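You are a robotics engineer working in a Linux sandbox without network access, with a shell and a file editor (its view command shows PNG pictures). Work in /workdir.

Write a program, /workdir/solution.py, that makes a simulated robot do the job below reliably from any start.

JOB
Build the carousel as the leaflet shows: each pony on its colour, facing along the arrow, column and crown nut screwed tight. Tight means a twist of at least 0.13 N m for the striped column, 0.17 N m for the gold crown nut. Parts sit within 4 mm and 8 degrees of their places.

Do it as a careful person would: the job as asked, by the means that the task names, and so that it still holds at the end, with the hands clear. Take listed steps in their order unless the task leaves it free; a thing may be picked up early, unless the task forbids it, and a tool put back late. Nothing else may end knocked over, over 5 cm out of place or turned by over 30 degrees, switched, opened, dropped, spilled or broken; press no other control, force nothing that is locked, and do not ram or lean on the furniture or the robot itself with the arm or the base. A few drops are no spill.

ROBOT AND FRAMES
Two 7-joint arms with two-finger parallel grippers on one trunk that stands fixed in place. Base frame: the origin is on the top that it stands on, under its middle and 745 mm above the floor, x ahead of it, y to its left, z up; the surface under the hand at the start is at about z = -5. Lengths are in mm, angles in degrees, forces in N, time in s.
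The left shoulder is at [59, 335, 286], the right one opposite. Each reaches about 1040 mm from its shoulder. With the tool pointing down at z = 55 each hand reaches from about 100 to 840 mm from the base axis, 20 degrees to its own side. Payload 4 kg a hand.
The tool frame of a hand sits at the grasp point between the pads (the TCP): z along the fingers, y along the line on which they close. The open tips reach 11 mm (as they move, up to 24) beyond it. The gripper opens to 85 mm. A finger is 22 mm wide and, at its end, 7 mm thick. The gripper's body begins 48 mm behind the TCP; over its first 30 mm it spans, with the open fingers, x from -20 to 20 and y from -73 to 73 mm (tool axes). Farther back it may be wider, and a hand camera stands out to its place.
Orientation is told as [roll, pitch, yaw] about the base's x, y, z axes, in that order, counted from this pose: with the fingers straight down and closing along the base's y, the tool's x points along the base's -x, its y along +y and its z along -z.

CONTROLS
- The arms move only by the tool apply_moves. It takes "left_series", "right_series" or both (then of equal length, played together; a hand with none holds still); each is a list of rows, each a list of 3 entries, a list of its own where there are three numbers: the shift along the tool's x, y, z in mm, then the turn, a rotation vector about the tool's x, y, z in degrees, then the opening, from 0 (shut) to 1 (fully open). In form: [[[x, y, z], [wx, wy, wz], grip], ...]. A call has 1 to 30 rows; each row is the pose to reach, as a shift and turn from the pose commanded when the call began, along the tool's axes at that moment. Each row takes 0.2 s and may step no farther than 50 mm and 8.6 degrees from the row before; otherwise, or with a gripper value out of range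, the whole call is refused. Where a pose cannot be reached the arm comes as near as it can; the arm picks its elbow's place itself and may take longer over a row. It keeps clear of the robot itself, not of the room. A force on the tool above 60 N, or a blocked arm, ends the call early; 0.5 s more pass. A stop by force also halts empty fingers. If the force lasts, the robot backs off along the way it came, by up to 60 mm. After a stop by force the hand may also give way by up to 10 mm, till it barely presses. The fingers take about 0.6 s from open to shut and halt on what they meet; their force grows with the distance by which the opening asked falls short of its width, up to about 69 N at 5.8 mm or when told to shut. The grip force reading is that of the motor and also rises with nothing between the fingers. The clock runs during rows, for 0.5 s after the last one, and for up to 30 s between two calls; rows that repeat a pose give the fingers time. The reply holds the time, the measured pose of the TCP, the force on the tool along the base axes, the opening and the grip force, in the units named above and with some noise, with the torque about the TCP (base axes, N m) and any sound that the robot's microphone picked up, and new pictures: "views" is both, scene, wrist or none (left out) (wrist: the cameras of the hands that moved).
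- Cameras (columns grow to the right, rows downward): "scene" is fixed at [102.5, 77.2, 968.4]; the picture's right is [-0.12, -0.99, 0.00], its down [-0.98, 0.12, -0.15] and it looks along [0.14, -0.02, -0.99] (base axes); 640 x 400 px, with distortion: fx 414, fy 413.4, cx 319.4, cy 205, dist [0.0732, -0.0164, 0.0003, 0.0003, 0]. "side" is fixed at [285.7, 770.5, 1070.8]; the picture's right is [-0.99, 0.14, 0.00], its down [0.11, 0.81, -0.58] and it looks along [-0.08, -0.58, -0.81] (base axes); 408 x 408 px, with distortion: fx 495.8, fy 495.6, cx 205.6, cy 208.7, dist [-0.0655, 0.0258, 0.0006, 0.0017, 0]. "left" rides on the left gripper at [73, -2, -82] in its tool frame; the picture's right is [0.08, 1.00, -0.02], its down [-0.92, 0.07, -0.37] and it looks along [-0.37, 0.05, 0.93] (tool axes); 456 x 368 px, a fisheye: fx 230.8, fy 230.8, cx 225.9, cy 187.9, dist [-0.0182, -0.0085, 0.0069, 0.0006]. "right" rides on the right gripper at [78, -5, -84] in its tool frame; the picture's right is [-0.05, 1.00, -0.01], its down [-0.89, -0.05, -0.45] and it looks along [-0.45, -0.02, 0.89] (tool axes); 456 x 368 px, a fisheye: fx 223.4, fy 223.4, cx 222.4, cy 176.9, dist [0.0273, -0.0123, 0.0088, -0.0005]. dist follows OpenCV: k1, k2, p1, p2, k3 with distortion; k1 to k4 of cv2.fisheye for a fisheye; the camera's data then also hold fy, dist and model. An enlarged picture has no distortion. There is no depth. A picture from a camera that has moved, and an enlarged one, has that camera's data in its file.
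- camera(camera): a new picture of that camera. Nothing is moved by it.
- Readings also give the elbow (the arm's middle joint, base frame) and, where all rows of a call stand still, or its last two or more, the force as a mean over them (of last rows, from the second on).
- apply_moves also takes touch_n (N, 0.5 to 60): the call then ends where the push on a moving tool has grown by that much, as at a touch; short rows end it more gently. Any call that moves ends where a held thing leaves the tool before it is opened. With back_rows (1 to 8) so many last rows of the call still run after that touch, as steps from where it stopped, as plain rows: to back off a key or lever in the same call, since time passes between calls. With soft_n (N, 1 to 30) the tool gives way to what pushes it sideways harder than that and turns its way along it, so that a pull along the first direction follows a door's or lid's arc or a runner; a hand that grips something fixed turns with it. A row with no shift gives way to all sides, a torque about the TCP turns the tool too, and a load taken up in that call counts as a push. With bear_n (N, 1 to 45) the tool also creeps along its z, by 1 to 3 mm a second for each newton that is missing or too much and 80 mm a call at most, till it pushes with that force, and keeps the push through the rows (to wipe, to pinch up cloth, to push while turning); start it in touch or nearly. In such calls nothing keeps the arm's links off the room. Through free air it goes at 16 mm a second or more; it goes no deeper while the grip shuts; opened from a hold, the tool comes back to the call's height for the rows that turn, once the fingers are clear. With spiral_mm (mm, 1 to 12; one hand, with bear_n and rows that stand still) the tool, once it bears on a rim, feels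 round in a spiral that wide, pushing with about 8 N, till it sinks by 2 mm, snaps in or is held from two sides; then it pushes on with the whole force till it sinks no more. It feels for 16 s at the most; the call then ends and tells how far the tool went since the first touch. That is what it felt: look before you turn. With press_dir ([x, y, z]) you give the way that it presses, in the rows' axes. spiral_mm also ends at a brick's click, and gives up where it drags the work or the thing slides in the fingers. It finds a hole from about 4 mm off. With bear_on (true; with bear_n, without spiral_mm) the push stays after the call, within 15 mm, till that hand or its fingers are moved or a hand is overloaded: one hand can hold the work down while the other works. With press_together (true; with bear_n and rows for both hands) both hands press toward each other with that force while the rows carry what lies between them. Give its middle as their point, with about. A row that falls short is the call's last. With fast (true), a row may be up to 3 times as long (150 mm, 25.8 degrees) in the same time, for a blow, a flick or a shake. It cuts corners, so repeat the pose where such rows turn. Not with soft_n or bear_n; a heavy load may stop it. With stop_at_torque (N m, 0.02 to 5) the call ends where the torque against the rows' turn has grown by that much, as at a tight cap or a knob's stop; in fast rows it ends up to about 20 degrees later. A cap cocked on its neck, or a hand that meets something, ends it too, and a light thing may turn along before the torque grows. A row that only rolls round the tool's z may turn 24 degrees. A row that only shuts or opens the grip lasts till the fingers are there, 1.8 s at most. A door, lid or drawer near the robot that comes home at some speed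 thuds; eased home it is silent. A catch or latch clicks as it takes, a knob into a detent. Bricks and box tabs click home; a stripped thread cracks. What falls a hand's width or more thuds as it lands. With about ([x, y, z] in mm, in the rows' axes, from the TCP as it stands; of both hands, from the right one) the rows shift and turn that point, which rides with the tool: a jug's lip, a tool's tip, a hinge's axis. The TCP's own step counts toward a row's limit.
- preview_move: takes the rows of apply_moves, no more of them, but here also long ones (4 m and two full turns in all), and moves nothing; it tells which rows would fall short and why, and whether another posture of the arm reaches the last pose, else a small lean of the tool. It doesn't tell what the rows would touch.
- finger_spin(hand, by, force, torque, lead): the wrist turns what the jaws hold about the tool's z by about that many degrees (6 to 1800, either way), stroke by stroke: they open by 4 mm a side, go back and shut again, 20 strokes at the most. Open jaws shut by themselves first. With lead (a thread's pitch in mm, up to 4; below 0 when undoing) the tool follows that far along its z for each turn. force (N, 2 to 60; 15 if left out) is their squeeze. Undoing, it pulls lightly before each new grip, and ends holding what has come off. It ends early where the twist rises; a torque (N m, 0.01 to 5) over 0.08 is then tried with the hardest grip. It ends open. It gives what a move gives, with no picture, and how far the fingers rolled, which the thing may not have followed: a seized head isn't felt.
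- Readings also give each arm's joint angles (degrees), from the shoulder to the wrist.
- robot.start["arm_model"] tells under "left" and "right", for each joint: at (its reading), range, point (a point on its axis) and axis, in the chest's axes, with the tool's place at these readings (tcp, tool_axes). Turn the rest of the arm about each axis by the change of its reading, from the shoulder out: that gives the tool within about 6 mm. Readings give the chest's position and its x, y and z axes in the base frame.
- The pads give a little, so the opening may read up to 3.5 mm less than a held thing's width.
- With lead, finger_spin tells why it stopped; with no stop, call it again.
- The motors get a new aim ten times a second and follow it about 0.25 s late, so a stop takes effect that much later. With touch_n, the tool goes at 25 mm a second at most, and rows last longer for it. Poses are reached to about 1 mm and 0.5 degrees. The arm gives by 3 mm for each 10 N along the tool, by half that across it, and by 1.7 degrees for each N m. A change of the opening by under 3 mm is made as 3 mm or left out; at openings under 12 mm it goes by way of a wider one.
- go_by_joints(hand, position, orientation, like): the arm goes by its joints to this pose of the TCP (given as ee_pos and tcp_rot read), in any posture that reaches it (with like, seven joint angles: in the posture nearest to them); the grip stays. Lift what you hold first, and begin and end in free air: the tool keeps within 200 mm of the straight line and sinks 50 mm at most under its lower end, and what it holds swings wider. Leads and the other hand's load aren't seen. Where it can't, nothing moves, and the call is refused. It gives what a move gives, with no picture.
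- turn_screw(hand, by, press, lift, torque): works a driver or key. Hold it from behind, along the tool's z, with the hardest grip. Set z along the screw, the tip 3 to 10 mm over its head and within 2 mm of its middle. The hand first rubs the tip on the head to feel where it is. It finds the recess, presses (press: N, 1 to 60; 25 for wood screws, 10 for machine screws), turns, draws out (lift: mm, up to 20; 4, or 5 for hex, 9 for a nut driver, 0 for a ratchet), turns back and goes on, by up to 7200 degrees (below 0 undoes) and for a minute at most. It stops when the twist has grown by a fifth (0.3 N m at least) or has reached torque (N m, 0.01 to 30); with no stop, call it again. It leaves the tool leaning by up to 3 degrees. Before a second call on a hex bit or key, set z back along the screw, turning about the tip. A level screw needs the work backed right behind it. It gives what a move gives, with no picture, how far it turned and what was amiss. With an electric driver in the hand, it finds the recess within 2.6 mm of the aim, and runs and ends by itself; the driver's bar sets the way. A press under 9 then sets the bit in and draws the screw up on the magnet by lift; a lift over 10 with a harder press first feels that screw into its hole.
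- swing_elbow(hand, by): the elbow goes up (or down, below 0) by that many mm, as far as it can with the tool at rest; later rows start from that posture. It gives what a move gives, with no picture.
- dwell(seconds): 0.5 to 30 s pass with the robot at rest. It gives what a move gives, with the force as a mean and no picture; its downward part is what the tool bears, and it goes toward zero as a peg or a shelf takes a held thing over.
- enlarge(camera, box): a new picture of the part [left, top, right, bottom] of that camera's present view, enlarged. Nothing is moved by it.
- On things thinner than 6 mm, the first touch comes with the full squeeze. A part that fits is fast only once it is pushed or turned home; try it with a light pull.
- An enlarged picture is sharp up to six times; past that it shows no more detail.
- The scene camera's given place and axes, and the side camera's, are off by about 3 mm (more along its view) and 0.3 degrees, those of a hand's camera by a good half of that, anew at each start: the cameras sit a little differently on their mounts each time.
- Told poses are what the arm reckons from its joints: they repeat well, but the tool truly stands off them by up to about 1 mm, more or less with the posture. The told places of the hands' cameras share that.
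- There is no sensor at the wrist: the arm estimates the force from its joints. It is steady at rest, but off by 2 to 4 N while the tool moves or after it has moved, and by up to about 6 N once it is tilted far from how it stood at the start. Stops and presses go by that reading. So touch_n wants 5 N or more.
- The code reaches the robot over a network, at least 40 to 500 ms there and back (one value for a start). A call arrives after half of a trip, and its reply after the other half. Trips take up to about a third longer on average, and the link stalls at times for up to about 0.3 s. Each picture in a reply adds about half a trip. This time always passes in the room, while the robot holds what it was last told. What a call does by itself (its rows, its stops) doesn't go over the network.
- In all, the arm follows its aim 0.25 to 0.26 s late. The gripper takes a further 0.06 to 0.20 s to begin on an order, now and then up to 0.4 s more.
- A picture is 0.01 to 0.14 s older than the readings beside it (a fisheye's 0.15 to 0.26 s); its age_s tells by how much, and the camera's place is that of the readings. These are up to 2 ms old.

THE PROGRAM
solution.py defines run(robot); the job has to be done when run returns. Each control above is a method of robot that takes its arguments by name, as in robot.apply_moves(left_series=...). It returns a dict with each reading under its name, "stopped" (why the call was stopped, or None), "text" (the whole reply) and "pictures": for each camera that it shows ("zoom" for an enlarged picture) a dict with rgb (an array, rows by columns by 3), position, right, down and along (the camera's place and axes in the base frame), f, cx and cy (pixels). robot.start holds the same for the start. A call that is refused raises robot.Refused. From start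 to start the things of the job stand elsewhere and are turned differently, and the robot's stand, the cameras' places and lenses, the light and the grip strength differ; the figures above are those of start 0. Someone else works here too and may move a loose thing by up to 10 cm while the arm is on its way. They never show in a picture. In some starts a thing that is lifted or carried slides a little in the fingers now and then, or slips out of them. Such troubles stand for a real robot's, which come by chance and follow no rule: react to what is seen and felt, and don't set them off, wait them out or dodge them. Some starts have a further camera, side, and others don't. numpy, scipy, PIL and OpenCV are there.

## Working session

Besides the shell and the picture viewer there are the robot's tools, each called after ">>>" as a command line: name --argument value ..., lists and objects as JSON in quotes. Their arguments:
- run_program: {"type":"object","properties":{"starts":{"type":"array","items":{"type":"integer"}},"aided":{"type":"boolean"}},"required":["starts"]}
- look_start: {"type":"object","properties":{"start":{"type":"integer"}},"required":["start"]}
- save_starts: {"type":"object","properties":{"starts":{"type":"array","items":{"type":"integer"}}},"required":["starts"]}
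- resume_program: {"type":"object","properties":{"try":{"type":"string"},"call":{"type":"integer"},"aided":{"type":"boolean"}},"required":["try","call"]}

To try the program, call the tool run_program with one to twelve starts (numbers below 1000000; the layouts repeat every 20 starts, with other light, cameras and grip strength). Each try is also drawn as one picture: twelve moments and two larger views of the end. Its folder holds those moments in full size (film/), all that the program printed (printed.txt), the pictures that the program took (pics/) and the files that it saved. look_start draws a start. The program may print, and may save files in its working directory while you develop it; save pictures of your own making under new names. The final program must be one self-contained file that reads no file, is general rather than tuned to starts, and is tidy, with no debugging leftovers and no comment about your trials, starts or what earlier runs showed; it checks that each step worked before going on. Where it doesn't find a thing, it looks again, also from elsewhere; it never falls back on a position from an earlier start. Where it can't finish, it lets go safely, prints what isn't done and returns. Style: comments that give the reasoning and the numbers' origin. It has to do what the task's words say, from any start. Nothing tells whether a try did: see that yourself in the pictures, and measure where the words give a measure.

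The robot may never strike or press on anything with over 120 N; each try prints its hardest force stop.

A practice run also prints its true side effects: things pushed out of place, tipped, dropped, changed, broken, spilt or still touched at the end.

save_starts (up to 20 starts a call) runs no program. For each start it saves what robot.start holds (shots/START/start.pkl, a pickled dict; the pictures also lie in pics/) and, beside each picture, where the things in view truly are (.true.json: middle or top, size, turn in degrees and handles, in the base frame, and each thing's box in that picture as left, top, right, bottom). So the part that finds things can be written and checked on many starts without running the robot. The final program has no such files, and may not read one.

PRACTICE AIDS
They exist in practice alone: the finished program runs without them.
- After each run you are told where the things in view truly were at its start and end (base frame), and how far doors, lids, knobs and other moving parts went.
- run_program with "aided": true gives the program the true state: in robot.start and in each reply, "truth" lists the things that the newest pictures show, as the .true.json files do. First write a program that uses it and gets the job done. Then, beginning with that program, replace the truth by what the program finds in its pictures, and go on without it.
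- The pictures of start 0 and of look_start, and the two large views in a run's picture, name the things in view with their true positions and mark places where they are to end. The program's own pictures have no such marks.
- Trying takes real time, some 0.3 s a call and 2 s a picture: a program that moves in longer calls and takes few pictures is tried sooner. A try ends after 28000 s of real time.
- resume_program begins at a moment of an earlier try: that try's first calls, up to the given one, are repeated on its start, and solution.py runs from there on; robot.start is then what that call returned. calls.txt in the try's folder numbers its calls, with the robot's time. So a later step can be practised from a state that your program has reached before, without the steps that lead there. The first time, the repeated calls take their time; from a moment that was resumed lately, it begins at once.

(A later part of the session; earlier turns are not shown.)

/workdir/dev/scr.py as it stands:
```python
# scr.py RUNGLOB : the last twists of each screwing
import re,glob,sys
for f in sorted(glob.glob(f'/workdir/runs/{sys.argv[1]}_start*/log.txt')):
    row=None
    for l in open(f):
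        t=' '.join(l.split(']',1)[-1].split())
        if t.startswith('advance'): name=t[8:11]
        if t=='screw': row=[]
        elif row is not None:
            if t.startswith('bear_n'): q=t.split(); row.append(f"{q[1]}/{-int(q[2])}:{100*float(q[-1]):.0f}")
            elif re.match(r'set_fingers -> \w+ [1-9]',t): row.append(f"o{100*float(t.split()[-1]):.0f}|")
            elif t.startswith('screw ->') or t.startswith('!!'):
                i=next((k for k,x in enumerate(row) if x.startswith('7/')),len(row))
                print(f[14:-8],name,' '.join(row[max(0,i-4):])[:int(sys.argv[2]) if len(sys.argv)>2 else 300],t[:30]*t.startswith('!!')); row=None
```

>>> run_program --starts '[80,81,82,83,89,91,94,95,96,97,98,93]' --aided false

```text
start 80: the program ran to its end; ended at 1291 s after 747 calls; force stops 0; side effects: none; picture: runs/026_start80/film.png
truly, at the start (base frame, mm): pink carousel pony middle [209.0, 226.0, 49.0], turned -80.0 degrees; teal carousel pony middle [191.0, 324.0, 49.0], turned -80.0 degrees; purple carousel pony middle [293.0, 240.0, 49.0], turned -80.0 degrees; yellow carousel pony middle [273.0, 338.0, 49.0], turned -80.0 degrees; striped canopy middle [401.0, -142.0, 23.0], turned 44.0 degrees; blue pennant middle [321.0, 254.0, 4.0], turned 161.0 degrees; striped column middle [256.0, -86.0, 65.0], turned -177.0 degrees; gold crown nut middle [200.0, -169.0, 11.0], turned -79.0 degrees; book middle [421.0, 573.0, 98.0], turned -33.0 degrees; carousel platform middle [293.0, 73.0, 17.0], turned -80.0 degrees; green work board middle [312.0, 77.0, 4.0], turned -80.0 degrees; carousel leaflet middle [575.0, 138.0, 127.0], turned -78.0 degrees; pink t-shirt middle [428.0, -385.0, 27.0], its own corners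 (two of the hem, then the upper outer ends) [[447.0, -462.0, -4.0], [425.0, -393.0, -4.0], [516.0, -319.0, -4.0], [362.0, -453.0, -4.0]], the middle of its top edge [435.0, -299.0, 0.0], 20% lying open
truly, at the end (base frame, mm): pink carousel pony middle [260.0, 115.0, 55.0], turned -146.0 degrees; teal carousel pony middle [249.0, 41.0, 55.0], turned -56.0 degrees; purple carousel pony middle [323.0, 30.0, 55.0], turned 34.0 degrees; yellow carousel pony middle [334.0, 104.0, 55.0], turned 124.0 degrees; striped canopy middle [291.0, 72.0, 121.0], turned 35.0 degrees; blue pennant middle [281.0, 65.0, 187.0], turned -145.0 degrees; striped column middle [291.0, 72.0, 88.0], turned 80.0 degrees; gold crown nut middle [291.0, 72.0, 159.0], turned -173.0 degrees; book middle [421.0, 573.0, 98.0], turned -33.0 degrees
[ 747 1290.8] built 8 tries 17 cpu 66 pics 79

start 81: the program ran to its end; ended at 1114 s after 677 calls; force stops 0; side effects: none; picture: runs/026_start81/film.png
truly, at the start (base frame, mm): pink carousel pony middle [239.0, 244.0, 52.0], turned -79.0 degrees; teal carousel pony middle [256.0, 153.0, 52.0], turned -79.0 degrees; purple carousel pony middle [334.0, 168.0, 52.0], turned -79.0 degrees; yellow carousel pony middle [316.0, 259.0, 52.0], turned -79.0 degrees; striped canopy middle [433.0, -187.0, 25.0], turned -126.0 degrees; blue pennant middle [281.0, 315.0, 3.0], turned -8.0 degrees; striped column middle [312.0, -112.0, 69.0], turned -60.0 degrees; gold crown nut middle [250.0, -86.0, 15.0], turned 156.0 degrees; toilet roll middle [530.0, 437.0, 45.0], turned -152.0 degrees; carousel leaflet middle [630.0, 6.0, 129.0], turned -79.0 degrees; carousel platform middle [336.0, 11.0, 20.0], turned -79.0 degrees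; green work board middle [354.0, 15.0, 6.0], turned -79.0 degrees; humidifier tank middle [204.0, 527.0, 56.0], turned 161.0 degrees; pink t-shirt middle [476.0, -445.0, 28.0], its own corners (two of the hem, then the upper outer ends) [[496.0, -522.0, -2.0], [474.0, -453.0, -2.0], [563.0, -378.0, -3.0], [411.0, -514.0, -3.0]], the middle of its top edge [482.0, -359.0, 1.0], 20% lying open
truly, at the end (base frame, mm): pink carousel pony middle [290.0, 25.0, 58.0], turned -106.0 degrees; teal carousel pony middle [326.0, -34.0, 58.0], turned -16.0 degrees; purple carousel pony middle [385.0, 2.0, 58.0], turned 74.0 degrees; yellow carousel pony middle [349.0, 62.0, 58.0], turned 164.0 degrees; striped canopy middle [338.0, 14.0, 126.0], turned -104.0 degrees; blue pennant middle [335.0, 2.0, 194.0], turned -103.0 degrees; striped column middle [337.0, 14.0, 92.0], turned -5.0 degrees; gold crown nut middle [337.0, 14.0, 166.0], turned -134.0 degrees; book middle [269.0, -504.0, 99.0], turned -57.0 degrees; humidifier tank middle [204.0, 527.0, 56.0], turned 161.0 degrees
[ 605  966.3] !! the pennant slipped out of the fingers
[ 677 1113.7] built 8 tries 18 cpu 59 pics 93

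start 82: the program ran to its end; ended at 1101 s after 588 calls; force stops 0; side effects: none; picture: runs/026_start82/film.png
truly, at the start (base frame, mm): pink carousel pony middle [225.0, 239.0, 50.0], turned -81.0 degrees; teal carousel pony middle [240.0, 146.0, 50.0], turned -81.0 degrees; purple carousel pony middle [319.0, 159.0, 50.0], turned -81.0 degrees; yellow carousel pony middle [304.0, 252.0, 50.0], turned -81.0 degrees; striped canopy middle [432.0, -182.0, 23.0], turned -16.0 degrees; blue pennant middle [264.0, 330.0, -2.0], turned 17.0 degrees; striped column middle [280.0, -150.0, 67.0], turned 47.0 degrees; gold crown nut middle [164.0, -126.0, 6.0], turned 90.0 degrees; carousel leaflet middle [579.0, 122.0, 126.0], turned -82.0 degrees; book middle [385.0, 492.0, 96.0], turned -84.0 degrees; carousel platform middle [317.0, -1.0, 17.0], turned -81.0 degrees; skittle middle [669.0, -234.0, 73.0], turned 35.0 degrees; green work board middle [336.0, 2.0, 3.0], turned -81.0 degrees; pink t-shirt middle [443.0, -461.0, 25.0], its own corners (two of the hem, then the upper outer ends) [[461.0, -538.0, -5.0], [441.0, -469.0, -5.0], [532.0, -397.0, -5.0], [377.0, -528.0, -5.0]], the middle of its top edge [452.0, -375.0, -1.0], 20% lying open
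truly, at the end (base frame, mm): pink carousel pony middle [273.0, 14.0, 56.0], turned -114.0 degrees; teal carousel pony middle [302.0, -51.0, 56.0], turned -24.0 degrees; purple carousel pony middle [367.0, -23.0, 56.0], turned 66.0 degrees; yellow carousel pony middle [338.0, 42.0, 56.0], turned 156.0 degrees; striped canopy middle [320.0, -4.0, 125.0], turned 7.0 degrees; blue pennant middle [315.0, -15.0, 194.0], turned -114.0 degrees; striped column middle [320.0, -4.0, 91.0], turned 121.0 degrees; gold crown nut middle [320.0, -4.0, 165.0], turned 179.0 degrees; skittle middle [151.0, 488.0, 73.0], turned -158.0 degrees; book middle [385.0, 492.0, 96.0], turned -84.0 degrees; pink t-shirt middle [443.0, -461.0, 25.0], its own corners (two of the hem, then the upper outer ends) [[461.0, -538.0, -5.0], [441.0, -469.0, -5.0], [532.0, -397.0, -5.0], [377.0, -528.0, -5.0]], the middle of its top edge [452.0, -375.0, -1.0], 20% lying open
[ 588 1100.4] built 8 tries 17 cpu 60 pics 83

start 83: the program ran to its end; ended at 1242 s after 700 calls; force stops 0; side effects: none; picture: runs/026_start83/film.png
truly, at the start (base frame, mm): pink carousel pony middle [285.0, 174.0, 46.0], turned -86.0 degrees; teal carousel pony middle [197.0, 265.0, 46.0], turned -86.0 degrees; purple carousel pony middle [204.0, 169.0, 46.0], turned -86.0 degrees; yellow carousel pony middle [279.0, 270.0, 46.0], turned -86.0 degrees; striped canopy middle [340.0, -161.0, 20.0], turned 85.0 degrees; blue pennant middle [273.0, 333.0, -3.0], turned -49.0 degrees; striped column middle [215.0, -136.0, 63.0], turned -117.0 degrees; gold crown nut middle [191.0, -211.0, 9.0], turned -92.0 degrees; carousel leaflet middle [560.0, -6.0, 123.0], turned -87.0 degrees; pink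 t-shirt middle [349.0, -458.0, 23.0], its own corners (two of the hem, then the upper outer ends) [[360.0, -537.0, -8.0], [346.0, -465.0, -8.0], [444.0, -402.0, -8.0], [277.0, -518.0, -8.0]], the middle of its top edge [366.0, -373.0, -4.0], 20% lying open; carousel platform middle [267.0, 12.0, 14.0], turned -86.0 degrees; green work board middle [287.0, 14.0, 0.0], turned -86.0 degrees
truly, at the end (base frame, mm): pink carousel pony middle [222.0, 29.0, 52.0], turned -118.0 degrees; teal carousel pony middle [246.0, -39.0, 52.0], turned -28.0 degrees; purple carousel pony middle [314.0, -15.0, 52.0], turned 62.0 degrees; yellow carousel pony middle [291.0, 53.0, 52.0], turned 152.0 degrees; striped canopy middle [268.0, 7.0, 121.0], turned 63.0 degrees; blue pennant middle [263.0, -4.0, 189.0], turned -118.0 degrees; striped column middle [268.0, 7.0, 87.0], turned 7.0 degrees; gold crown nut middle [268.0, 7.0, 160.0], turned -43.0 degrees; pink t-shirt middle [349.0, -458.0, 23.0], its own corners (two of the hem, then the upper outer ends) [[360.0, -537.0, -8.0], [346.0, -465.0, -8.0], [444.0, -402.0, -8.0], [277.0, -518.0, -8.0]], the middle of its top edge [366.0, -373.0, -4.0], 20% lying open
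[ 431  813.8] !! the nut is not where it was
[ 700 1241.7] built 8 tries 20 cpu 120 pics 108

start 89: the program ran to its end; ended at 1223 s after 721 calls; force stops 0; side effects: none; picture: runs/026_start89/film.png
truly, at the start (base frame, mm): pink carousel pony middle [189.0, 303.0, 47.0], turned -78.0 degrees; teal carousel pony middle [208.0, 210.0, 47.0], turned -78.0 degrees; purple carousel pony middle [287.0, 226.0, 47.0], turned -78.0 degrees; yellow carousel pony middle [268.0, 319.0, 47.0], turned -78.0 degrees; striped canopy middle [392.0, -145.0, 21.0], turned 77.0 degrees; blue pennant middle [378.0, 212.0, 1.0], turned -52.0 degrees; striped column middle [259.0, -86.0, 63.0], turned 8.0 degrees; gold crown nut middle [201.0, -15.0, 11.0], turned -29.0 degrees; carousel leaflet middle [588.0, 47.0, 125.0], turned -79.0 degrees; carousel platform middle [291.0, 66.0, 15.0], turned -78.0 degrees; green work board middle [309.0, 70.0, 2.0], turned -78.0 degrees; skittle middle [602.0, -319.0, 71.0], turned 38.0 degrees; pink t-shirt middle [434.0, -389.0, 24.0], its own corners (two of the hem, then the upper outer ends) [[455.0, -466.0, -6.0], [432.0, -397.0, -7.0], [521.0, -322.0, -7.0], [370.0, -459.0, -7.0]], the middle of its top edge [439.0, -303.0, -3.0], 20% lying open; toy giraffe middle [113.0, 517.0, 52.0], turned 27.0 degrees
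truly, at the end (base frame, mm): pink carousel pony middle [242.0, 86.0, 53.0], turned -116.0 degrees; teal carousel pony middle [267.0, 19.0, 53.0], turned -26.0 degrees; purple carousel pony middle [334.0, 44.0, 53.0], turned 64.0 degrees; yellow carousel pony middle [308.0, 111.0, 53.0], turned 154.0 degrees; striped canopy middle [288.0, 65.0, 120.0], turned 66.0 degrees; blue pennant middle [282.0, 54.0, 187.0], turned -117.0 degrees; striped column middle [288.0, 65.0, 86.0], turned -94.0 degrees; gold crown nut middle [288.0, 65.0, 159.0], turned -157.0 degrees; toy giraffe middle [113.0, 517.0, 52.0], turned 27.0 degrees
[ 721 1222.8] built 8 tries 18 cpu 57 pics 88

start 91: the program ran to its end; ended at 1464 s after 993 calls; force stops 0; side effects: none; picture: runs/026_start91/film.png
truly, at the start (base frame, mm): pink carousel pony middle [180.0, 329.0, 46.0], turned -82.0 degrees; teal carousel pony middle [193.0, 237.0, 46.0], turned -82.0 degrees; purple carousel pony middle [271.0, 248.0, 46.0], turned -82.0 degrees; yellow carousel pony middle [259.0, 340.0, 46.0], turned -82.0 degrees; striped canopy middle [386.0, -99.0, 20.0], turned -128.0 degrees; blue pennant middle [274.0, 421.0, -4.0], turned 25.0 degrees; striped column middle [223.0, -56.0, 62.0], turned 49.0 degrees; gold crown nut middle [313.0, -198.0, 10.0], turned -97.0 degrees; skittle middle [496.0, 405.0, 71.0], turned 165.0 degrees; carousel leaflet middle [554.0, 86.0, 125.0], turned -80.0 degrees; carousel platform middle [264.0, 90.0, 14.0], turned -82.0 degrees; green work board middle [283.0, 93.0, 1.0], turned -82.0 degrees; pink t-shirt middle [377.0, -373.0, 24.0], its own corners (two of the hem, then the upper outer ends) [[393.0, -451.0, -7.0], [374.0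, -381.0, -7.0], [468.0, -311.0, -7.0], [308.0, -438.0, -7.0]], the middle of its top edge [388.0, -288.0, -3.0], 20% lying open; toy giraffe middle [644.0, -287.0, 51.0], turned -57.0 degrees
truly, at the end (base frame, mm): pink carousel pony middle [240.0, 135.0, 51.0], turned -148.0 degrees; teal carousel pony middle [227.0, 67.0, 51.0], turned -58.0 degrees; purple carousel pony middle [296.0, 54.0, 51.0], turned 32.0 degrees; yellow carousel pony middle [309.0, 122.0, 51.0], turned 122.0 degrees; striped canopy middle [268.0, 94.0, 117.0], turned -147.0 degrees; blue pennant middle [258.0, 88.0, 182.0], turned -148.0 degrees; striped column middle [268.0, 94.0, 84.0], turned -60.0 degrees; gold crown nut middle [268.0, 94.0, 155.0], turned -72.0 degrees; succulent middle [4.0, 503.0, 45.0], turned -55.0 degrees; pink t-shirt middle [377.0, -373.0, 24.0], its own corners (two of the hem, then the upper outer ends) [[393.0, -451.0, -7.0], [374.0, -381.0, -7.0], [468.0, -311.0, -7.0], [308.0, -438.0, -7.0]], the middle of its top edge [388.0, -288.0, -3.0], 20% lying open
[ 923 1345.5] !! nothing bears the pennant
[ 990 1464.4] built 8 tries 18 cpu 69 pics 95

start 94: the program ran to its end; ended at 1295 s after 741 calls; force stops 0; side effects: none; picture: runs/026_start94/film.png
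truly, at the start (base frame, mm): pink carousel pony middle [326.0, 234.0, 54.0], turned -82.0 degrees; teal carousel pony middle [244.0, 222.0, 54.0], turned -82.0 degrees; purple carousel pony middle [258.0, 126.0, 54.0], turned -82.0 degrees; yellow carousel pony middle [340.0, 138.0, 54.0], turned -82.0 degrees; striped canopy middle [463.0, -230.0, 26.0], turned 58.0 degrees; blue pennant middle [424.0, 288.0, 5.0], turned 109.0 degrees; striped column middle [309.0, -165.0, 71.0], turned 175.0 degrees; gold crown nut middle [166.0, -92.0, 10.0], turned 175.0 degrees; carousel leaflet middle [615.0, 15.0, 129.0], turned -82.0 degrees; green work board middle [353.0, -23.0, 6.0], turned -82.0 degrees; carousel platform middle [334.0, -26.0, 20.0], turned -82.0 degrees; succulent middle [582.0, 375.0, 49.0], turned -62.0 degrees; pink t-shirt middle [452.0, -488.0, 28.0], its own corners (two of the hem, then the upper outer ends) [[468.0, -566.0, -2.0], [449.0, -496.0, -2.0], [543.0, -425.0, -3.0], [384.0, -554.0, -3.0]], the middle of its top edge [462.0, -402.0, 1.0], 20% lying open
truly, at the end (base frame, mm): pink carousel pony middle [286.0, -12.0, 60.0], turned -109.0 degrees; teal carousel pony middle [320.0, -76.0, 60.0], turned -19.0 degrees; purple carousel pony middle [384.0, -41.0, 60.0], turned 71.0 degrees; yellow carousel pony middle [350.0, 22.0, 60.0], turned 161.0 degrees; striped canopy middle [335.0, -27.0, 130.0], turned 73.0 degrees; blue pennant middle [331.0, -38.0, 200.0], turned -108.0 degrees; striped column middle [335.0, -27.0, 95.0], turned 112.0 degrees; gold crown nut middle [335.0, -27.0, 171.0], turned -55.0 degrees; jacket middle [-198.0, 687.0, 318.0], turned 13.0 degrees; pink t-shirt middle [452.0, -488.0, 28.0], its own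 corners (two of the hem, then the upper outer ends) [[468.0, -566.0, -2.0], [449.0, -496.0, -2.0], [543.0, -425.0, -3.0], [384.0, -554.0, -3.0]], the middle of its top edge [462.0, -402.0, 1.0], 20% lying open
[ 434  783.5] !! the nut is not where it was
[ 741 1294.6] built 8 tries 20 cpu 91 pics 102

start 95: the program ran to its end; ended at 1274 s after 730 calls; force stops 0; side effects: none; picture: runs/026_start95/film.png
truly, at the start (base frame, mm): pink carousel pony middle [356.0, 172.0, 45.0], turned -96.0 degrees; teal carousel pony middle [276.0, 180.0, 45.0], turned -96.0 degrees; purple carousel pony middle [365.0, 265.0, 45.0], turned -96.0 degrees; yellow carousel pony middle [286.0, 273.0, 45.0], turned -96.0 degrees; striped canopy middle [343.0, -204.0, 19.0], turned 110.0 degrees; blue pennant middle [448.0, 247.0, -1.0], turned -114.0 degrees; striped column middle [235.0, -131.0, 61.0], turned -109.0 degrees; gold crown nut middle [85.0, -108.0, 3.0], turned -173.0 degrees; carousel leaflet middle [584.0, -26.0, 123.0], turned -93.0 degrees; carousel platform middle [313.0, 20.0, 13.0], turned -96.0 degrees; green work board middle [331.0, 18.0, 0.0], turned -96.0 degrees; pink t-shirt middle [315.0, -458.0, 22.0], its own corners (two of the hem, then the upper outer ends) [[312.0, -537.0, -8.0], [311.0, -464.0, -8.0], [418.0, -418.0, -8.0], [233.0, -505.0, -8.0]], the middle of its top edge [346.0, -377.0, -5.0], 20% lying open; water jug middle [525.0, 475.0, 56.0], turned -90.0 degrees
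truly, at the end (base frame, mm): pink carousel pony middle [291.0, 61.0, 51.0], turned -151.0 degrees; teal carousel pony middle [275.0, -8.0, 51.0], turned -61.0 degrees; purple carousel pony middle [343.0, -24.0, 51.0], turned 29.0 degrees; yellow carousel pony middle [360.0, 44.0, 51.0], turned 119.0 degrees; striped canopy middle [317.0, 18.0, 117.0], turned 91.0 degrees; blue pennant middle [307.0, 12.0, 184.0], turned -150.0 degrees; striped column middle [317.0, 18.0, 84.0], turned -94.0 degrees; gold crown nut middle [317.0, 18.0, 156.0], turned 93.0 degrees; jacket middle [-33.0, 840.0, 313.0], turned -1.0 degrees; pink t-shirt middle [315.0, -458.0, 22.0], its own corners (two of the hem, then the upper outer ends) [[312.0, -537.0, -8.0], [311.0, -464.0, -8.0], [418.0, -418.0, -8.0], [233.0, -505.0, -8.0]], the middle of its top edge [346.0, -377.0, -5.0], 20% lying open
[  39   79.0] !! the nut is not where it was
[ 730 1273.8] built 8 tries 17 cpu 62 pics 92

start 96: the program ran to its end; ended at 1038 s after 641 calls; force stops 0; side effects: none; picture: runs/026_start96/film.png
truly, at the start (base frame, mm): pink carousel pony middle [241.0, 241.0, 50.0], turned -94.0 degrees; teal carousel pony middle [234.0, 143.0, 50.0], turned -94.0 degrees; purple carousel pony middle [318.0, 137.0, 50.0], turned -94.0 degrees; yellow carousel pony middle [325.0, 235.0, 50.0], turned -94.0 degrees; striped canopy middle [359.0, -221.0, 24.0], turned -93.0 degrees; blue pennant middle [419.0, 236.0, 4.0], turned -50.0 degrees; striped column middle [211.0, -149.0, 66.0], turned -138.0 degrees; gold crown nut middle [173.0, -233.0, 15.0], turned 135.0 degrees; carousel leaflet middle [561.0, -44.0, 128.0], turned -94.0 degrees; carousel platform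 middle [277.0, -25.0, 18.0], turned -94.0 degrees; green work board middle [297.0, -26.0, 5.0], turned -94.0 degrees; pink t-shirt middle [295.0, -502.0, 27.0], its own corners (two of the hem, then the upper outer ends) [[294.0, -581.0, -3.0], [291.0, -509.0, -3.0], [397.0, -460.0, -4.0], [215.0, -552.0, -4.0]], the middle of its top edge [323.0, -420.0, 0.0], 20% lying open; toilet roll middle [543.0, 442.0, 44.0], turned 39.0 degrees
truly, at the end (base frame, mm): pink carousel pony middle [244.0, 18.0, 55.0], turned -149.0 degrees; teal carousel pony middle [229.0, -54.0, 55.0], turned -59.0 degrees; purple carousel pony middle [302.0, -69.0, 55.0], turned 31.0 degrees; yellow carousel pony middle [316.0, 4.0, 55.0], turned 121.0 degrees; striped canopy middle [272.0, -25.0, 122.0], turned -149.0 degrees; blue pennant middle [262.0, -32.0, 189.0], turned -148.0 degrees; striped column middle [273.0, -25.0, 89.0], turned -25.0 degrees; gold crown nut middle [273.0, -25.0, 161.0], turned 127.0 degrees; pink t-shirt middle [295.0, -502.0, 27.0], its own corners (two of the hem, then the upper outer ends) [[294.0, -581.0, -3.0], [291.0, -509.0, -3.0], [397.0, -460.0, -4.0], [215.0, -552.0, -4.0]], the middle of its top edge [323.0, -420.0, 0.0], 20% lying open; jacket middle [-92.0, 784.0, 317.0], turned 1.0 degrees
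[ 641 1038.0] built 8 tries 18 cpu 78 pics 91

start 97: the program ran to its end; ended at 1280 s after 812 calls; force stops 0; side effects: none; picture: runs/026_start97/film.png
truly, at the start (base frame, mm): pink carousel pony middle [295.0, 240.0, 55.0], turned -98.0 degrees; teal carousel pony middle [281.0, 142.0, 55.0], turned -98.0 degrees; purple carousel pony middle [365.0, 128.0, 55.0], turned -98.0 degrees; yellow carousel pony middle [378.0, 227.0, 55.0], turned -98.0 degrees; striped canopy middle [339.0, -210.0, 28.0], turned -98.0 degrees; blue pennant middle [388.0, 306.0, 4.0], turned -62.0 degrees; striped column middle [226.0, -170.0, 73.0], turned 19.0 degrees; gold crown nut middle [175.0, -174.0, 17.0], turned 46.0 degrees; carousel leaflet middle [592.0, -96.0, 131.0], turned -100.0 degrees; carousel platform middle [312.0, -30.0, 22.0], turned -98.0 degrees; green work board middle [332.0, -33.0, 8.0], turned -98.0 degrees; pink t-shirt middle [295.0, -508.0, 30.0], its own corners (two of the hem, then the upper outer ends) [[288.0, -587.0, -1.0], [290.0, -514.0, -1.0], [399.0, -473.0, -1.0], [211.0, -551.0, -1.0]], the middle of its top edge [329.0, -428.0, 3.0], 20% lying open
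truly, at the end (base frame, mm): pink carousel pony middle [259.0, -20.0, 61.0], turned -104.0 degrees; teal carousel pony middle [300.0, -83.0, 61.0], turned -14.0 degrees; purple carousel pony middle [363.0, -42.0, 61.0], turned 76.0 degrees; yellow carousel pony middle [322.0, 21.0, 61.0], turned 166.0 degrees; striped canopy middle [311.0, -31.0, 132.0], turned -103.0 degrees; blue pennant middle [307.0, -43.0, 202.0], turned -104.0 degrees; striped column middle [311.0, -31.0, 97.0], turned -28.0 degrees; gold crown nut middle [311.0, -31.0, 173.0], turned 8.0 degrees; jacket middle [4.0, 804.0, 320.0], turned -3.0 degrees; humidifier tank middle [203.0, 477.0, 58.0], turned 36.0 degrees; pink t-shirt middle [295.0, -508.0, 30.0], its own corners (two of the hem, then the upper outer ends) [[288.0, -587.0, -1.0], [290.0, -514.0, -1.0], [399.0, -473.0, -1.0], [211.0, -551.0, -1.0]], the middle of its top edge [329.0, -428.0, 3.0], 20% lying open
[ 812 1279.9] built 8 tries 18 cpu 64 pics 91

start 98: the program ran to its end; ended at 1170 s after 650 calls; force stops 0; side effects: none; picture: runs/026_start98/film.png
truly, at the start (base frame, mm): pink carousel pony middle [196.0, 134.0, 48.0], turned -89.0 degrees; teal carousel pony middle [194.0, 232.0, 48.0], turned -89.0 degrees; purple carousel pony middle [277.0, 234.0, 48.0], turned -89.0 degrees; yellow carousel pony middle [279.0, 136.0, 48.0], turned -89.0 degrees; striped canopy middle [323.0, -206.0, 21.0], turned 48.0 degrees; blue pennant middle [253.0, 219.0, 0.0], turned -25.0 degrees; striped column middle [193.0, -175.0, 65.0], turned -52.0 degrees; gold crown nut middle [39.0, -113.0, 4.0], turned 71.0 degrees; carousel leaflet middle [538.0, 32.0, 124.0], turned -90.0 degrees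; toilet roll middle [538.0, 426.0, 40.0], turned 147.0 degrees; skittle middle [235.0, 435.0, 70.0], turned -32.0 degrees; green work board middle [273.0, -26.0, 1.0], turned -89.0 degrees; carousel platform middle [253.0, -27.0, 15.0], turned -89.0 degrees; pink t-shirt middle [314.0, -501.0, 23.0], its own corners (two of the hem, then the upper outer ends) [[320.0, -579.0, -8.0], [310.0, -508.0, -8.0], [411.0, -449.0, -8.0], [238.0, -557.0, -8.0]], the middle of its top edge [335.0, -416.0, -4.0], 20% lying open
truly, at the end (base frame, mm): pink carousel pony middle [251.0, 26.0, 54.0], turned -171.0 degrees; teal carousel pony middle [210.0, -36.0, 54.0], turned -81.0 degrees; purple carousel pony middle [271.0, -76.0, 54.0], turned 9.0 degrees; yellow carousel pony middle [312.0, -15.0, 54.0], turned 99.0 degrees; striped canopy middle [261.0, -25.0, 123.0], turned 9.0 degrees; blue pennant middle [249.0, -27.0, 192.0], turned -170.0 degrees; striped column middle [261.0, -25.0, 89.0], turned 16.0 degrees; gold crown nut middle [261.0, -25.0, 163.0], turned -159.0 degrees; skittle middle [235.0, 435.0, 70.0], turned -32.0 degrees; pink t-shirt middle [314.0, -501.0, 23.0], its own corners (two of the hem, then the upper outer ends) [[320.0, -579.0, -8.0], [310.0, -508.0, -8.0], [411.0, -449.0, -8.0], [238.0, -557.0, -8.0]], the middle of its top edge [335.0, -416.0, -4.0], 20% lying open; jacket middle [-187.0, 746.0, 313.0], turned 6.0 degrees
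[ 257  501.9] !! the purple pony slipped out of the fingers
[ 650 1169.6] built 8 tries 18 cpu 65 pics 90

start 93: the program ran to its end; ended at 1296 s after 832 calls; force stops 0; side effects: none; picture: runs/026_start93/film.png
truly, at the start (base frame, mm): pink carousel pony middle [178.0, 190.0, 56.0], turned -60.0 degrees; teal carousel pony middle [105.0, 148.0, 56.0], turned -60.0 degrees; purple carousel pony middle [228.0, 105.0, 56.0], turned -60.0 degrees; yellow carousel pony middle [155.0, 62.0, 56.0], turned -60.0 degrees; striped canopy middle [445.0, -217.0, 29.0], turned -62.0 degrees; blue pennant middle [272.0, 228.0, 8.0], turned -71.0 degrees; striped column middle [323.0, -207.0, 73.0], turned -162.0 degrees; gold crown nut middle [423.0, -347.0, 18.0], turned 174.0 degrees; carousel leaflet middle [543.0, 78.0, 131.0], turned -58.0 degrees; carousel platform middle [286.0, -53.0, 23.0], turned -60.0 degrees; green work board middle [303.0, -43.0, 9.0], turned -60.0 degrees; pink t-shirt middle [570.0, -437.0, 31.0], its own corners (two of the hem, then the upper outer ends) [[614.0, -503.0, 0.0], [570.0, -446.0, 0.0], [630.0, -345.0, 0.0], [531.0, -524.0, 0.0]], the middle of its top edge [547.0, -354.0, 4.0], 20% lying open
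truly, at the end (base frame, mm): pink carousel pony middle [237.0, -59.0, 62.0], turned -88.0 degrees; teal carousel pony middle [294.0, -107.0, 62.0], turned 2.0 degrees; purple carousel pony middle [342.0, -50.0, 62.0], turned 92.0 degrees; yellow carousel pony middle [286.0, -2.0, 62.0], turned -178.0 degrees; striped canopy middle [290.0, -55.0, 132.0], turned -88.0 degrees; blue pennant middle [290.0, -67.0, 202.0], turned -88.0 degrees; striped column middle [290.0, -54.0, 97.0], turned -42.0 degrees; gold crown nut middle [290.0, -54.0, 173.0], turned -155.0 degrees; skittle middle [208.0, -498.0, 78.0], turned -149.0 degrees; soap dispenser middle [212.0, 470.0, 81.0], turned 158.0 degrees
[ 832 1296.3] built 8 tries 17 cpu 76 pics 87
```

```bash
cd /workdir; ls; ls runs | tail -15; wc -l src/*.py solution.py; cat dev/build.py; python3 dev/scr.py 026 9000 | head -80
```

```text
dev
pics
runs
shots
solution.py
src
start0
tmp
025_start73
025_start78
025_start79
026_start80
026_start81
026_start82
026_start83
026_start89
026_start91
026_start93
026_start94
026_start95
026_start96
026_start97
026_start98
    89 src/a_geometry.py
   228 src/b_shapes.py
   289 src/c_vision.py
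   191 src/d_arm.py
   100 src/e_kit.py
   374 src/f_bench.py
   344 src/g_handling.py
   194 src/h_job.py
  1950 solution.py
  3759 total
# build.py [final] [stop=NAME] [tries=N] [resume=RUNDIR:CALL] [extra=FILE]
import sys,glob,pickle,zlib,base64
o=dict(a.partition('=')[::2] for a in sys.argv[1:])
s=''.join(open(f).read() for f in sorted(glob.glob('/workdir/src/*.py')))
if 'final' not in o:
    res=None
    if 'resume' in o:
        d,c=o['resume'].split(':'); S=pickle.load(open(f'/workdir/runs/{d}/dump.pkl','rb'))['states']
        res=base64.b64encode(zlib.compress(pickle.dumps((S[int(c)],S['start'])))).decode()
    s+=f"\nSTOP_AT={o.get('stop')!r}; MAX_TRIES={o.get('tries',99)}; RESUME={res!r}\n"+open('/workdir/dev/tail.py').read()
    if 'extra' in o: s+=open(o['extra']).read()
compile(s,'solution.py','exec'); open('/workdir/solution.py','w').write(s); print(len(s.splitlines()),'lines')
026_start80 col 6/-43:-14 9/-8:0 o7| o7| 7/-15:-25 o-14| o-14| 9/-8:-23 9/-8:-7 9/-8:-30 9/-8:-18 9/-8:-9 9/-8:-18 9/-8:-7 9/-8:6 o5| o5| 7/-15:-19 o-18| o-18| 9/-8:-27 9/-8:-29 9/-8:-20 9/-8:-27 9/-8:-35 9/-8:-24 9/-8:-34 9/-8:-27 9/-8:-24 9/-8:-19 9/-8:-14 9/-8:-10 9/-8:-17 9/-8:-30 9/-8:-18 9/-8:-10 9/-8:-4 o-7| o-7| 7/-15:-21 o-21| o-21| 9/-8:-3 o-6| o-6| 7/-15:1 o-11| o-11| 4/-8:-5 o-9| o-9| 12/-15:-5 o2| o2| 9/-8:-3 o-16| o-16| 7/-15:-21 o-7| o-7| 9/-8:7 o5| o5| 7/-15:3 o1| o1| 4/-8:-22 o-22| o-22| 9/-8:-19 9/-8:-21 9/-8:-4 o5| o5| 7/-15:-5 o-6| o-6| 9/-8:-22 9/-8:-19 9/-8:-25 9/-8:-6 o-8| o-8| 7/-15:-12 o-14| o-14| 9/-8:-16 9/-8:-19 9/-8:-21 9/-8:-14 9/-8:-20 9/-8:-16 9/-8:-6 o-1| o-1| 7/-15:-5 o-14| o-14| 9/-8:-10 9/-8:18 o-13| o-13| 7/-15:30 o-19| 
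026_start80 nut 9/-8:-2 9/-8:3 o-4| o-4| 7/-15:-8 o-9| o-9| 9/-8:-5 9/-8:-7 9/-8:-14 9/-8:-9 9/-8:-4 9/-8:-7 9/-8:-8 9/-8:-7 9/-8:-11 9/-8:3 o0| o0| 7/-15:-10 o-6| o-6| 9/-8:-7 9/-8:-7 9/-8:-16 9/-8:-12 9/-8:-11 9/-8:-16 9/-8:-9 9/-8:-6 9/-8:-14 9/-8:-7 9/-8:-8 9/-8:-25 9/-8:-13 9/-8:-14 9/-8:-7 9/-8:-2 9/-8:-4 9/-8:-10 9/-8:-1 9/-8:-4 9/-8:-16 9/-8:-14 9/-8:-9 9/-8:-2 9/-8:-7 9/-8:-6 9/-8:-3 o-7| 9/-8:-4 9/-8:-8 9/-8:-5 9/-8:-14 9/-8:-9 9/-8:-8 9/-8:-6 9/-8:-3 9/-8:-6 9/-8:-9 9/-8:6 o-12| o-12| 7/-15:42 o-11| o-11| 4/-8:26 o-10| 
026_start81 col 9/-8:7 9/-8:32 o21| o21| 7/-15:25 o23| o23| 9/-8:17 9/-8:30 9/-8:33 o33| o33| 7/-15:-2 o1| o1| 9/-8:25 9/-8:13 9/-8:20 9/-8:26 9/-8:27 9/-8:35 o25| o25| 7/-15:27 o24| o24| 9/-8:11 9/-8:19 9/-8:23 9/-8:19 9/-8:12 9/-8:30 9/-8:27 9/-8:31 9/-8:48 o4| o4| 7/-15:70 o24| 
026_start81 nut 9/-8:23 9/-8:35 o35| o35| 7/-15:12 o14| o14| 9/-8:17 9/-8:16 9/-8:49 o38| o38| 7/-15:18 o27| o27| 9/-8:19 9/-8:20 9/-8:15 9/-8:12 9/-8:31 9/-8:27 9/-8:23 9/-8:-2 9/-8:8 9/-8:11 9/-8:9 9/-8:14 9/-8:13 9/-8:2 9/-8:46 o39| o39| 7/-15:8 o17| o17| 9/-8:3 9/-8:15 9/-8:21 9/-8:30 9/-8:11 9/-8:16 9/-8:30 9/-8:53 o14| o14| 7/-15:79 o21| 
026_start82 col 9/-8:-7 9/-8:7 o-17| o-17| 7/-15:-15 o-13| o-13| 9/-8:-17 9/-8:-21 9/-8:-9 9/-8:-12 9/-8:-1 9/-8:-9 9/-8:-2 9/-8:-4 9/-8:-3 9/-8:-12 9/-8:-20 9/-8:-2 9/-8:-1 9/-8:-13 9/-8:-13 9/-8:-11 9/-8:-4 9/-8:-13 9/-8:-1 9/-8:-13 9/-8:1 o-9| o-9| 7/-15:24 o-13| 
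026_start82 nut 9/-8:-9 9/-8:7 o-2| o-2| 7/-15:-4 o2| o2| 9/-8:-7 9/-8:-8 9/-8:-2 9/-8:1 9/-8:-3 9/-8:-14 9/-8:1 9/-8:-1 9/-8:-2 9/-8:3 9/-8:2 9/-8:3 9/-8:24 o-9| o-9| 7/-15:23 o-3| 
026_start83 col 6/-43:7 9/-8:15 o18| o18| 7/-15:10 o8| o8| 9/-8:-1 9/-8:2 9/-8:3 9/-8:-1 9/-8:4 9/-8:5 9/-8:8 9/-8:7 9/-8:7 9/-8:12 9/-8:10 9/-8:6 9/-8:13 9/-8:8 9/-8:6 9/-8:5 9/-8:5 9/-8:6 9/-8:6 9/-8:6 9/-8:19 o4| o4| 7/-15:32 o-2| o-2| 4/-8:30 o6| 
026_start83 nut 6/-43:-14 9/-8:12 o5| o5| 7/-15:-11 o-1| o-1| 9/-8:-16 9/-8:-17 9/-8:-9 9/-8:-5 9/-8:4 9/-8:-11 9/-8:-1 9/-8:-11 9/-8:-15 9/-8:-1 9/-8:5 9/-8:1 9/-8:14 o16| o16| 7/-15:10 o9| o9| 9/-8:-4 9/-8:-14 9/-8:4 9/-8:6 9/-8:2 9/-8:54 o24| o24| 7/-15:44 o9| 
026_start89 col 9/-8:21 9/-8:34 o30| o30| 7/-15:24 o23| o23| 9/-8:9 9/-8:12 9/-8:27 9/-8:29 o27| o27| 7/-15:13 o13| o13| 9/-8:19 9/-8:20 9/-8:24 9/-8:26 9/-8:15 9/-8:26 9/-8:26 9/-8:21 9/-8:9 9/-8:17 9/-8:24 9/-8:12 9/-8:18 9/-8:29 9/-8:35 o31| o31| 7/-15:26 o24| o24| 9/-8:18 9/-8:19 9/-8:23 9/-8:12 9/-8:24 9/-8:31 o14| o14| 7/-15:30 o10| o10| 4/-8:59 o23| o23| 12/-15:76 o22| 
026_start89 nut 9/-8:6 9/-8:22 o10| o10| 7/-15:8 o9| o9| 9/-8:15 9/-8:17 9/-8:6 9/-8:-1 9/-8:9 9/-8:13 9/-8:7 9/-8:7 9/-8:7 9/-8:13 9/-8:10 9/-8:15 9/-8:7 9/-8:8 9/-8:2 9/-8:-1 9/-8:19 o18| o18| 7/-15:4 o2| o2| 9/-8:12 9/-8:15 9/-8:22 o10| o10| 7/-15:26 o27| o27| 4/-8:6 o6| o6| 9/-8:0 9/-8:3 9/-8:13 9/-8:17 9/-8:46 o12| o12| 7/-15:55 o11| 
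026_start91 col 9/-8:14 9/-8:17 o15| o15| 7/-15:10 o7| o7| 9/-8:9 9/-8:7 9/-8:7 9/-8:0 9/-8:4 9/-8:19 o17| o17| 7/-15:12 o18| o18| 9/-8:15 9/-8:8 9/-8:-3 9/-8:-1 9/-8:-4 9/-8:9 9/-8:2 9/-8:7 9/-8:8 9/-8:10 9/-8:9 9/-8:5 9/-8:-4 9/-8:-2 9/-8:11 9/-8:6 9/-8:10 9/-8:10 9/-8:23 o14| o14| 7/-15:15 o20| o20| 9/-8:13 9/-8:7 9/-8:9 9/-8:8 9/-8:14 9/-8:12 9/-8:3 9/-8:6 9/-8:1 9/-8:14 9/-8:10 9/-8:8 9/-8:13 9/-8:13 9/-8:14 9/-8:8 9/-8:33 o17| o17| 7/-15:42 o15| 
026_start91 nut 9/-8:-7 9/-8:8 o2| o2| 7/-15:-11 o-17| o-17| 9/-8:-4 9/-8:4 9/-8:4 9/-8:-3 9/-8:4 9/-8:1 9/-8:0 9/-8:-2 9/-8:-13 9/-8:-2 9/-8:0 9/-8:2 9/-8:-10 9/-8:-2 9/-8:1 9/-8:-3 9/-8:-4 9/-8:-4 9/-8:-4 9/-8:11 o9| o9| 7/-15:-10 o-2| o-2| 9/-8:1 9/-8:7 9/-8:0 9/-8:-4 9/-8:1 9/-8:5 9/-8:-3 9/-8:-6 9/-8:-15 9/-8:-7 9/-8:-3 9/-8:5 9/-8:6 9/-8:-1 9/-8:0 9/-8:0 9/-8:-1 9/-8:-4 9/-8:-4 9/-8:5 9/-8:14 o-5| o-5| 7/-15:40 o4| o4| 4/-8:17 o-3| o-3| 12/-15:38 o3| 
026_start93 col 9/-8:-19 9/-8:20 o17| o17| 7/-15:-6 o-9| o-9| 9/-8:-19 9/-8:-10 9/-8:-12 9/-8:2 9/-8:-11 9/-8:-4 9/-8:-3 9/-8:-5 9/-8:10 o9| o9| 7/-15:-12 o-13| o-13| 9/-8:-9 9/-8:0 9/-8:8 o-3| o-3| 7/-15:-2 o-3| o-3| 9/-8:1 9/-8:-6 9/-8:-14 9/-8:-22 9/-8:-16 9/-8:-18 9/-8:-25 9/-8:-17 9/-8:-10 9/-8:-7 9/-8:-17 9/-8:1 9/-8:-4 9/-8:-5 9/-8:-1 9/-8:-21 9/-8:-7 9/-8:-7 9/-8:-13 9/-8:-15 9/-8:-8 9/-8:3 9/-8:-9 9/-8:-9 9/-8:20 o8| o8| 7/-15:14 o-4| 
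026_start93 nut 9/-8:-1 9/-8:7 o-3| o-3| 7/-15:-13 o-17| o-17| 9/-8:-13 9/-8:-9 9/-8:-13 9/-8:-1 9/-8:-4 9/-8:-11 9/-8:-13 9/-8:-5 9/-8:-12 9/-8:1 9/-8:9 o1| o1| 7/-15:1 o-1| o-1| 9/-8:6 o-1| o-1| 7/-15:-9 o-13| o-13| 9/-8:-7 9/-8:-1 9/-8:-4 9/-8:-15 9/-8:-6 9/-8:9 o1| o1| 7/-15:-9 o-13| o-13| 9/-8:-22 9/-8:-13 9/-8:-3 9/-8:-12 9/-8:-25 9/-8:-17 9/-8:-12 9/-8:-3 9/-8:7 o5| o5| 7/-15:3 o-2| o-2| 9/-8:-8 9/-8:1 9/-8:-9 9/-8:-8 9/-8:-10 9/-8:3 9/-8:9 o7| o7| 7/-15:-7 o0| o0| 9/-8:-5 9/-8:-12 9/-8:-10 9/-8:-7 9/-8:6 o-8| o-8| 7/-15:-9 o-13| o-13| 9/-8:2 9/-8:-8 9/-8:-14 9/-8:-21 9/-8:-3 9/-8:1 9/-8:4 9/-8:6 o-4| o-4| 7/-15:-3 o-5| o-5| 9/-8:-16 9/-8:-7 9/-8:9 o7| o7| 7/-15:-9 o-8| o-8| 9/-8:-5 9/-8:-11 9/-8:7 o7| o7| 7/-15:13 o-19| o-19| 4/-8:29 o1| 
026_start94 col 9/-8:6 9/-8:14 o4| o4| 7/-15:1 o-3| o-3| 9/-8:-1 9/-8:7 9/-8:4 9/-8:10 9/-8:4 9/-8:10 9/-8:-2 9/-8:-7 9/-8:7 9/-8:5 9/-8:-4 9/-8:4 9/-8:-2 9/-8:9 9/-8:5 9/-8:11 9/-8:0 9/-8:-1 9/-8:-1 9/-8:23 o15| o15| 7/-15:0 o3| o3| 9/-8:-2 9/-8:-5 9/-8:4 9/-8:-5 9/-8:-8 9/-8:3 9/-8:-9 9/-8:17 o10| o10| 7/-15:4 o-10| o-10| 4/-8:3 o-1| o-1| 9/-8:-1 9/-8:-3 9/-8:-3 9/-8:-14 9/-8:4 9/-8:-3 9/-8:2 9/-8:13 o11| o11| 7/-15:38 o10| o10| 4/-8:26 o-12| 
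026_start94 nut 9/-8:2 9/-8:25 o25| o25| 7/-15:10 o23| o23| 9/-8:18 9/-8:19 9/-8:6 9/-8:7 9/-8:19 9/-8:3 9/-8:5 9/-8:14 9/-8:9 9/-8:9 9/-8:12 9/-8:21 9/-8:14 9/-8:10 9/-8:19 9/-8:16 9/-8:-2 9/-8:13 9/-8:17 9/-8:15 9/-8:11 9/-8:11 9/-8:10 9/-8:-4 9/-8:8 9/-8:21 9/-8:-3 o13| 9/-8:9 9/-8:9 9/-8:14 9/-8:4 9/-8:1 9/-8:9 9/-8:9 9/-8:7 9/-8:14 9/-8:0 9/-8:21 o4| o4| 7/-15:44 o3| o3| 4/-8:34 o11| 
026_start95 col 9/-8:9 9/-8:32 o35| o35| 7/-15:14 o19| o19| 9/-8:-1 9/-8:0 9/-8:6 9/-8:18 9/-8:18 9/-8:14 9/-8:7 9/-8:15 9/-8:-2 9/-8:6 9/-8:16 9/-8:-3 9/-8:8 9/-8:14 9/-8:-12 9/-8:25 o18| o18| 7/-15:18 o4| o4| 4/-8:29 o3| o3| 12/-15:54 o-13| 
026_start95 nut 6/-43:12 9/-8:22 o26| o26| 7/-15:14 o5| o5| 9/-8:17 9/-8:17 9/-8:-1 9/-8:21 o5| o5| 7/-15:21 o24| o24| 9/-8:19 9/-8:-10 9/-8:2 9/-8:-2 9/-8:7 9/-8:9 9/-8:18 9/-8:6 9/-8:9 9/-8:-4 9/-8:-1 9/-8:-1 9/-8:8 9/-8:-7 9/-8:4 9/-8:13 9/-8:16 9/-8:6 9/-8:22 o19| o19| 7/-15:6 o10| o10| 9/-8:4 9/-8:28 o11| o11| 7/-15:4 o1| o1| 4/-8:5 o-11| o-11| 9/-8:-4 9/-8:61 o8| o8| 7/-15:47 o23| 
026_start96 col 9/-8:-3 9/-8:18 o0| o0| 7/-15:-1 o1| o1| 9/-8:5 9/-8:6 9/-8:13 9/-8:7 9/-8:11 9/-8:4 9/-8:16 9/-8:25 o10| o10| 7/-15:21 o11| o11| 4/-8:26 o0| o0| 12/-15:79 o11| 
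026_start96 nut 9/-8:11 9/-8:19 o13| o13| 7/-15:26 o18| o18| 4/-8:6 o-1| o-1| 9/-8:18 o9| o9| 7/-15:9 o18| o18| 9/-8:9 9/-8:8 9/-8:9 9/-8:12 9/-8:20 o6| o6| 7/-15:87 o18| o18| 4/-8:77 o6| 
026_start97 col 9/-8:8 9/-8:19 o17| o17| 7/-15:11 o13| o13| 9/-8:-3 9/-8:-6 9/-8:0 9/-8:0 9/-8:1 9/-8:6 9/-8:-2 9/-8:2 9/-8:-4 9/-8:-1 9/-8:2 9/-8:10 o15| o15| 7/-15:10 o7| o7| 9/-8:6 9/-8:-3 9/-8:8 9/-8:-5 9/-8:-9 9/-8:-9 9/-8:-12 9/-8:12 o11| o11| 7/-15:4 o-5| o-5| 9/-8:1 9/-8:3 9/-8:11 o14| o14| 7/-15:-6 o-8| o-8| 9/-8:2 9/-8:1 9/-8:1 9/-8:1 9/-8:18 o17| o17| 7/-15:0 o-2| o-2| 9/-8:12 o8| o8| 7/-15:0 o0| o0| 9/-8:13 o13| o13| 7/-15:12 o-5| o-5| 4/-8:15 o3| o3| 12/-15:28 o-10| o-10| 7/-8:33 o-14| 
026_start97 nut 6/-43:1 9/-8:3 o-3| o-3| 7/-15:2 o0| o0| 9/-8:-5 9/-8:1 9/-8:-11 9/-8:4 o8| o8| 7/-15:6 o4| o4| 9/-8:-5 9/-8:-8 9/-8:1 9/-8:4 9/-8:10 o7| o7| 7/-15:5 o5| o5| 9/-8:-7 9/-8:-1 9/-8:2 9/-8:-4 9/-8:-17 9/-8:-10 9/-8:-5 9/-8:-2 9/-8:3 9/-8:2 9/-8:5 o4| o4| 7/-15:-5 o-7| o-7| 9/-8:-6 9/-8:-16 9/-8:-2 9/-8:5 o3| o3| 7/-15:-6 o-8| o-8| 9/-8:-4 9/-8:-3 9/-8:-3 9/-8:3 9/-8:15 o15| o15| 7/-15:-18 o-21| o-21| 9/-8:-12 9/-8:-9 9/-8:-1 9/-8:-1 9/-8:8 o5| o5| 7/-15:-10 o-10| o-10| 9/-8:-9 9/-8:14 o-15| o-15| 7/-15:22 o-3| 
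026_start98 col 9/-8:-5 9/-8:14 o1| o1| 7/-15:0 o1| o1| 9/-8:-1 9/-8:-2 9/-8:2 9/-8:10 9/-8:6 9/-8:1 9/-8:6 9/-8:12 9/-8:-7 9/-8:-1 9/-8:-15 9/-8:1 9/-8:4 9/-8:3 9/-8:41 o2| o2| 7/-15:51 o1| 
026_start98 nut 9/-8:-13 9/-8:19 o2| o2| 7/-15:14 o-16| o-16| 4/-8:-2 o5| o5| 9/-8:10 9/-8:4 9/-8:11 9/-8:12 9/-8:12 9/-8:23 o6| o6| 7/-15:10 o1| o1| 4/-8:6 o-1| o-1| 9/-8:-6 9/-8:11 9/-8:6 9/-8:20 o-3| o-3| 7/-15:12 o6| o6| 4/-8:15 o14| o14| 9/-8:1 9/-8:-7 9/-8:-1 9/-8:7 9/-8:0 9/-8:10 9/-8:-6 9/-8:27 o-5| o-5| 7/-15:49 o-4| 
```

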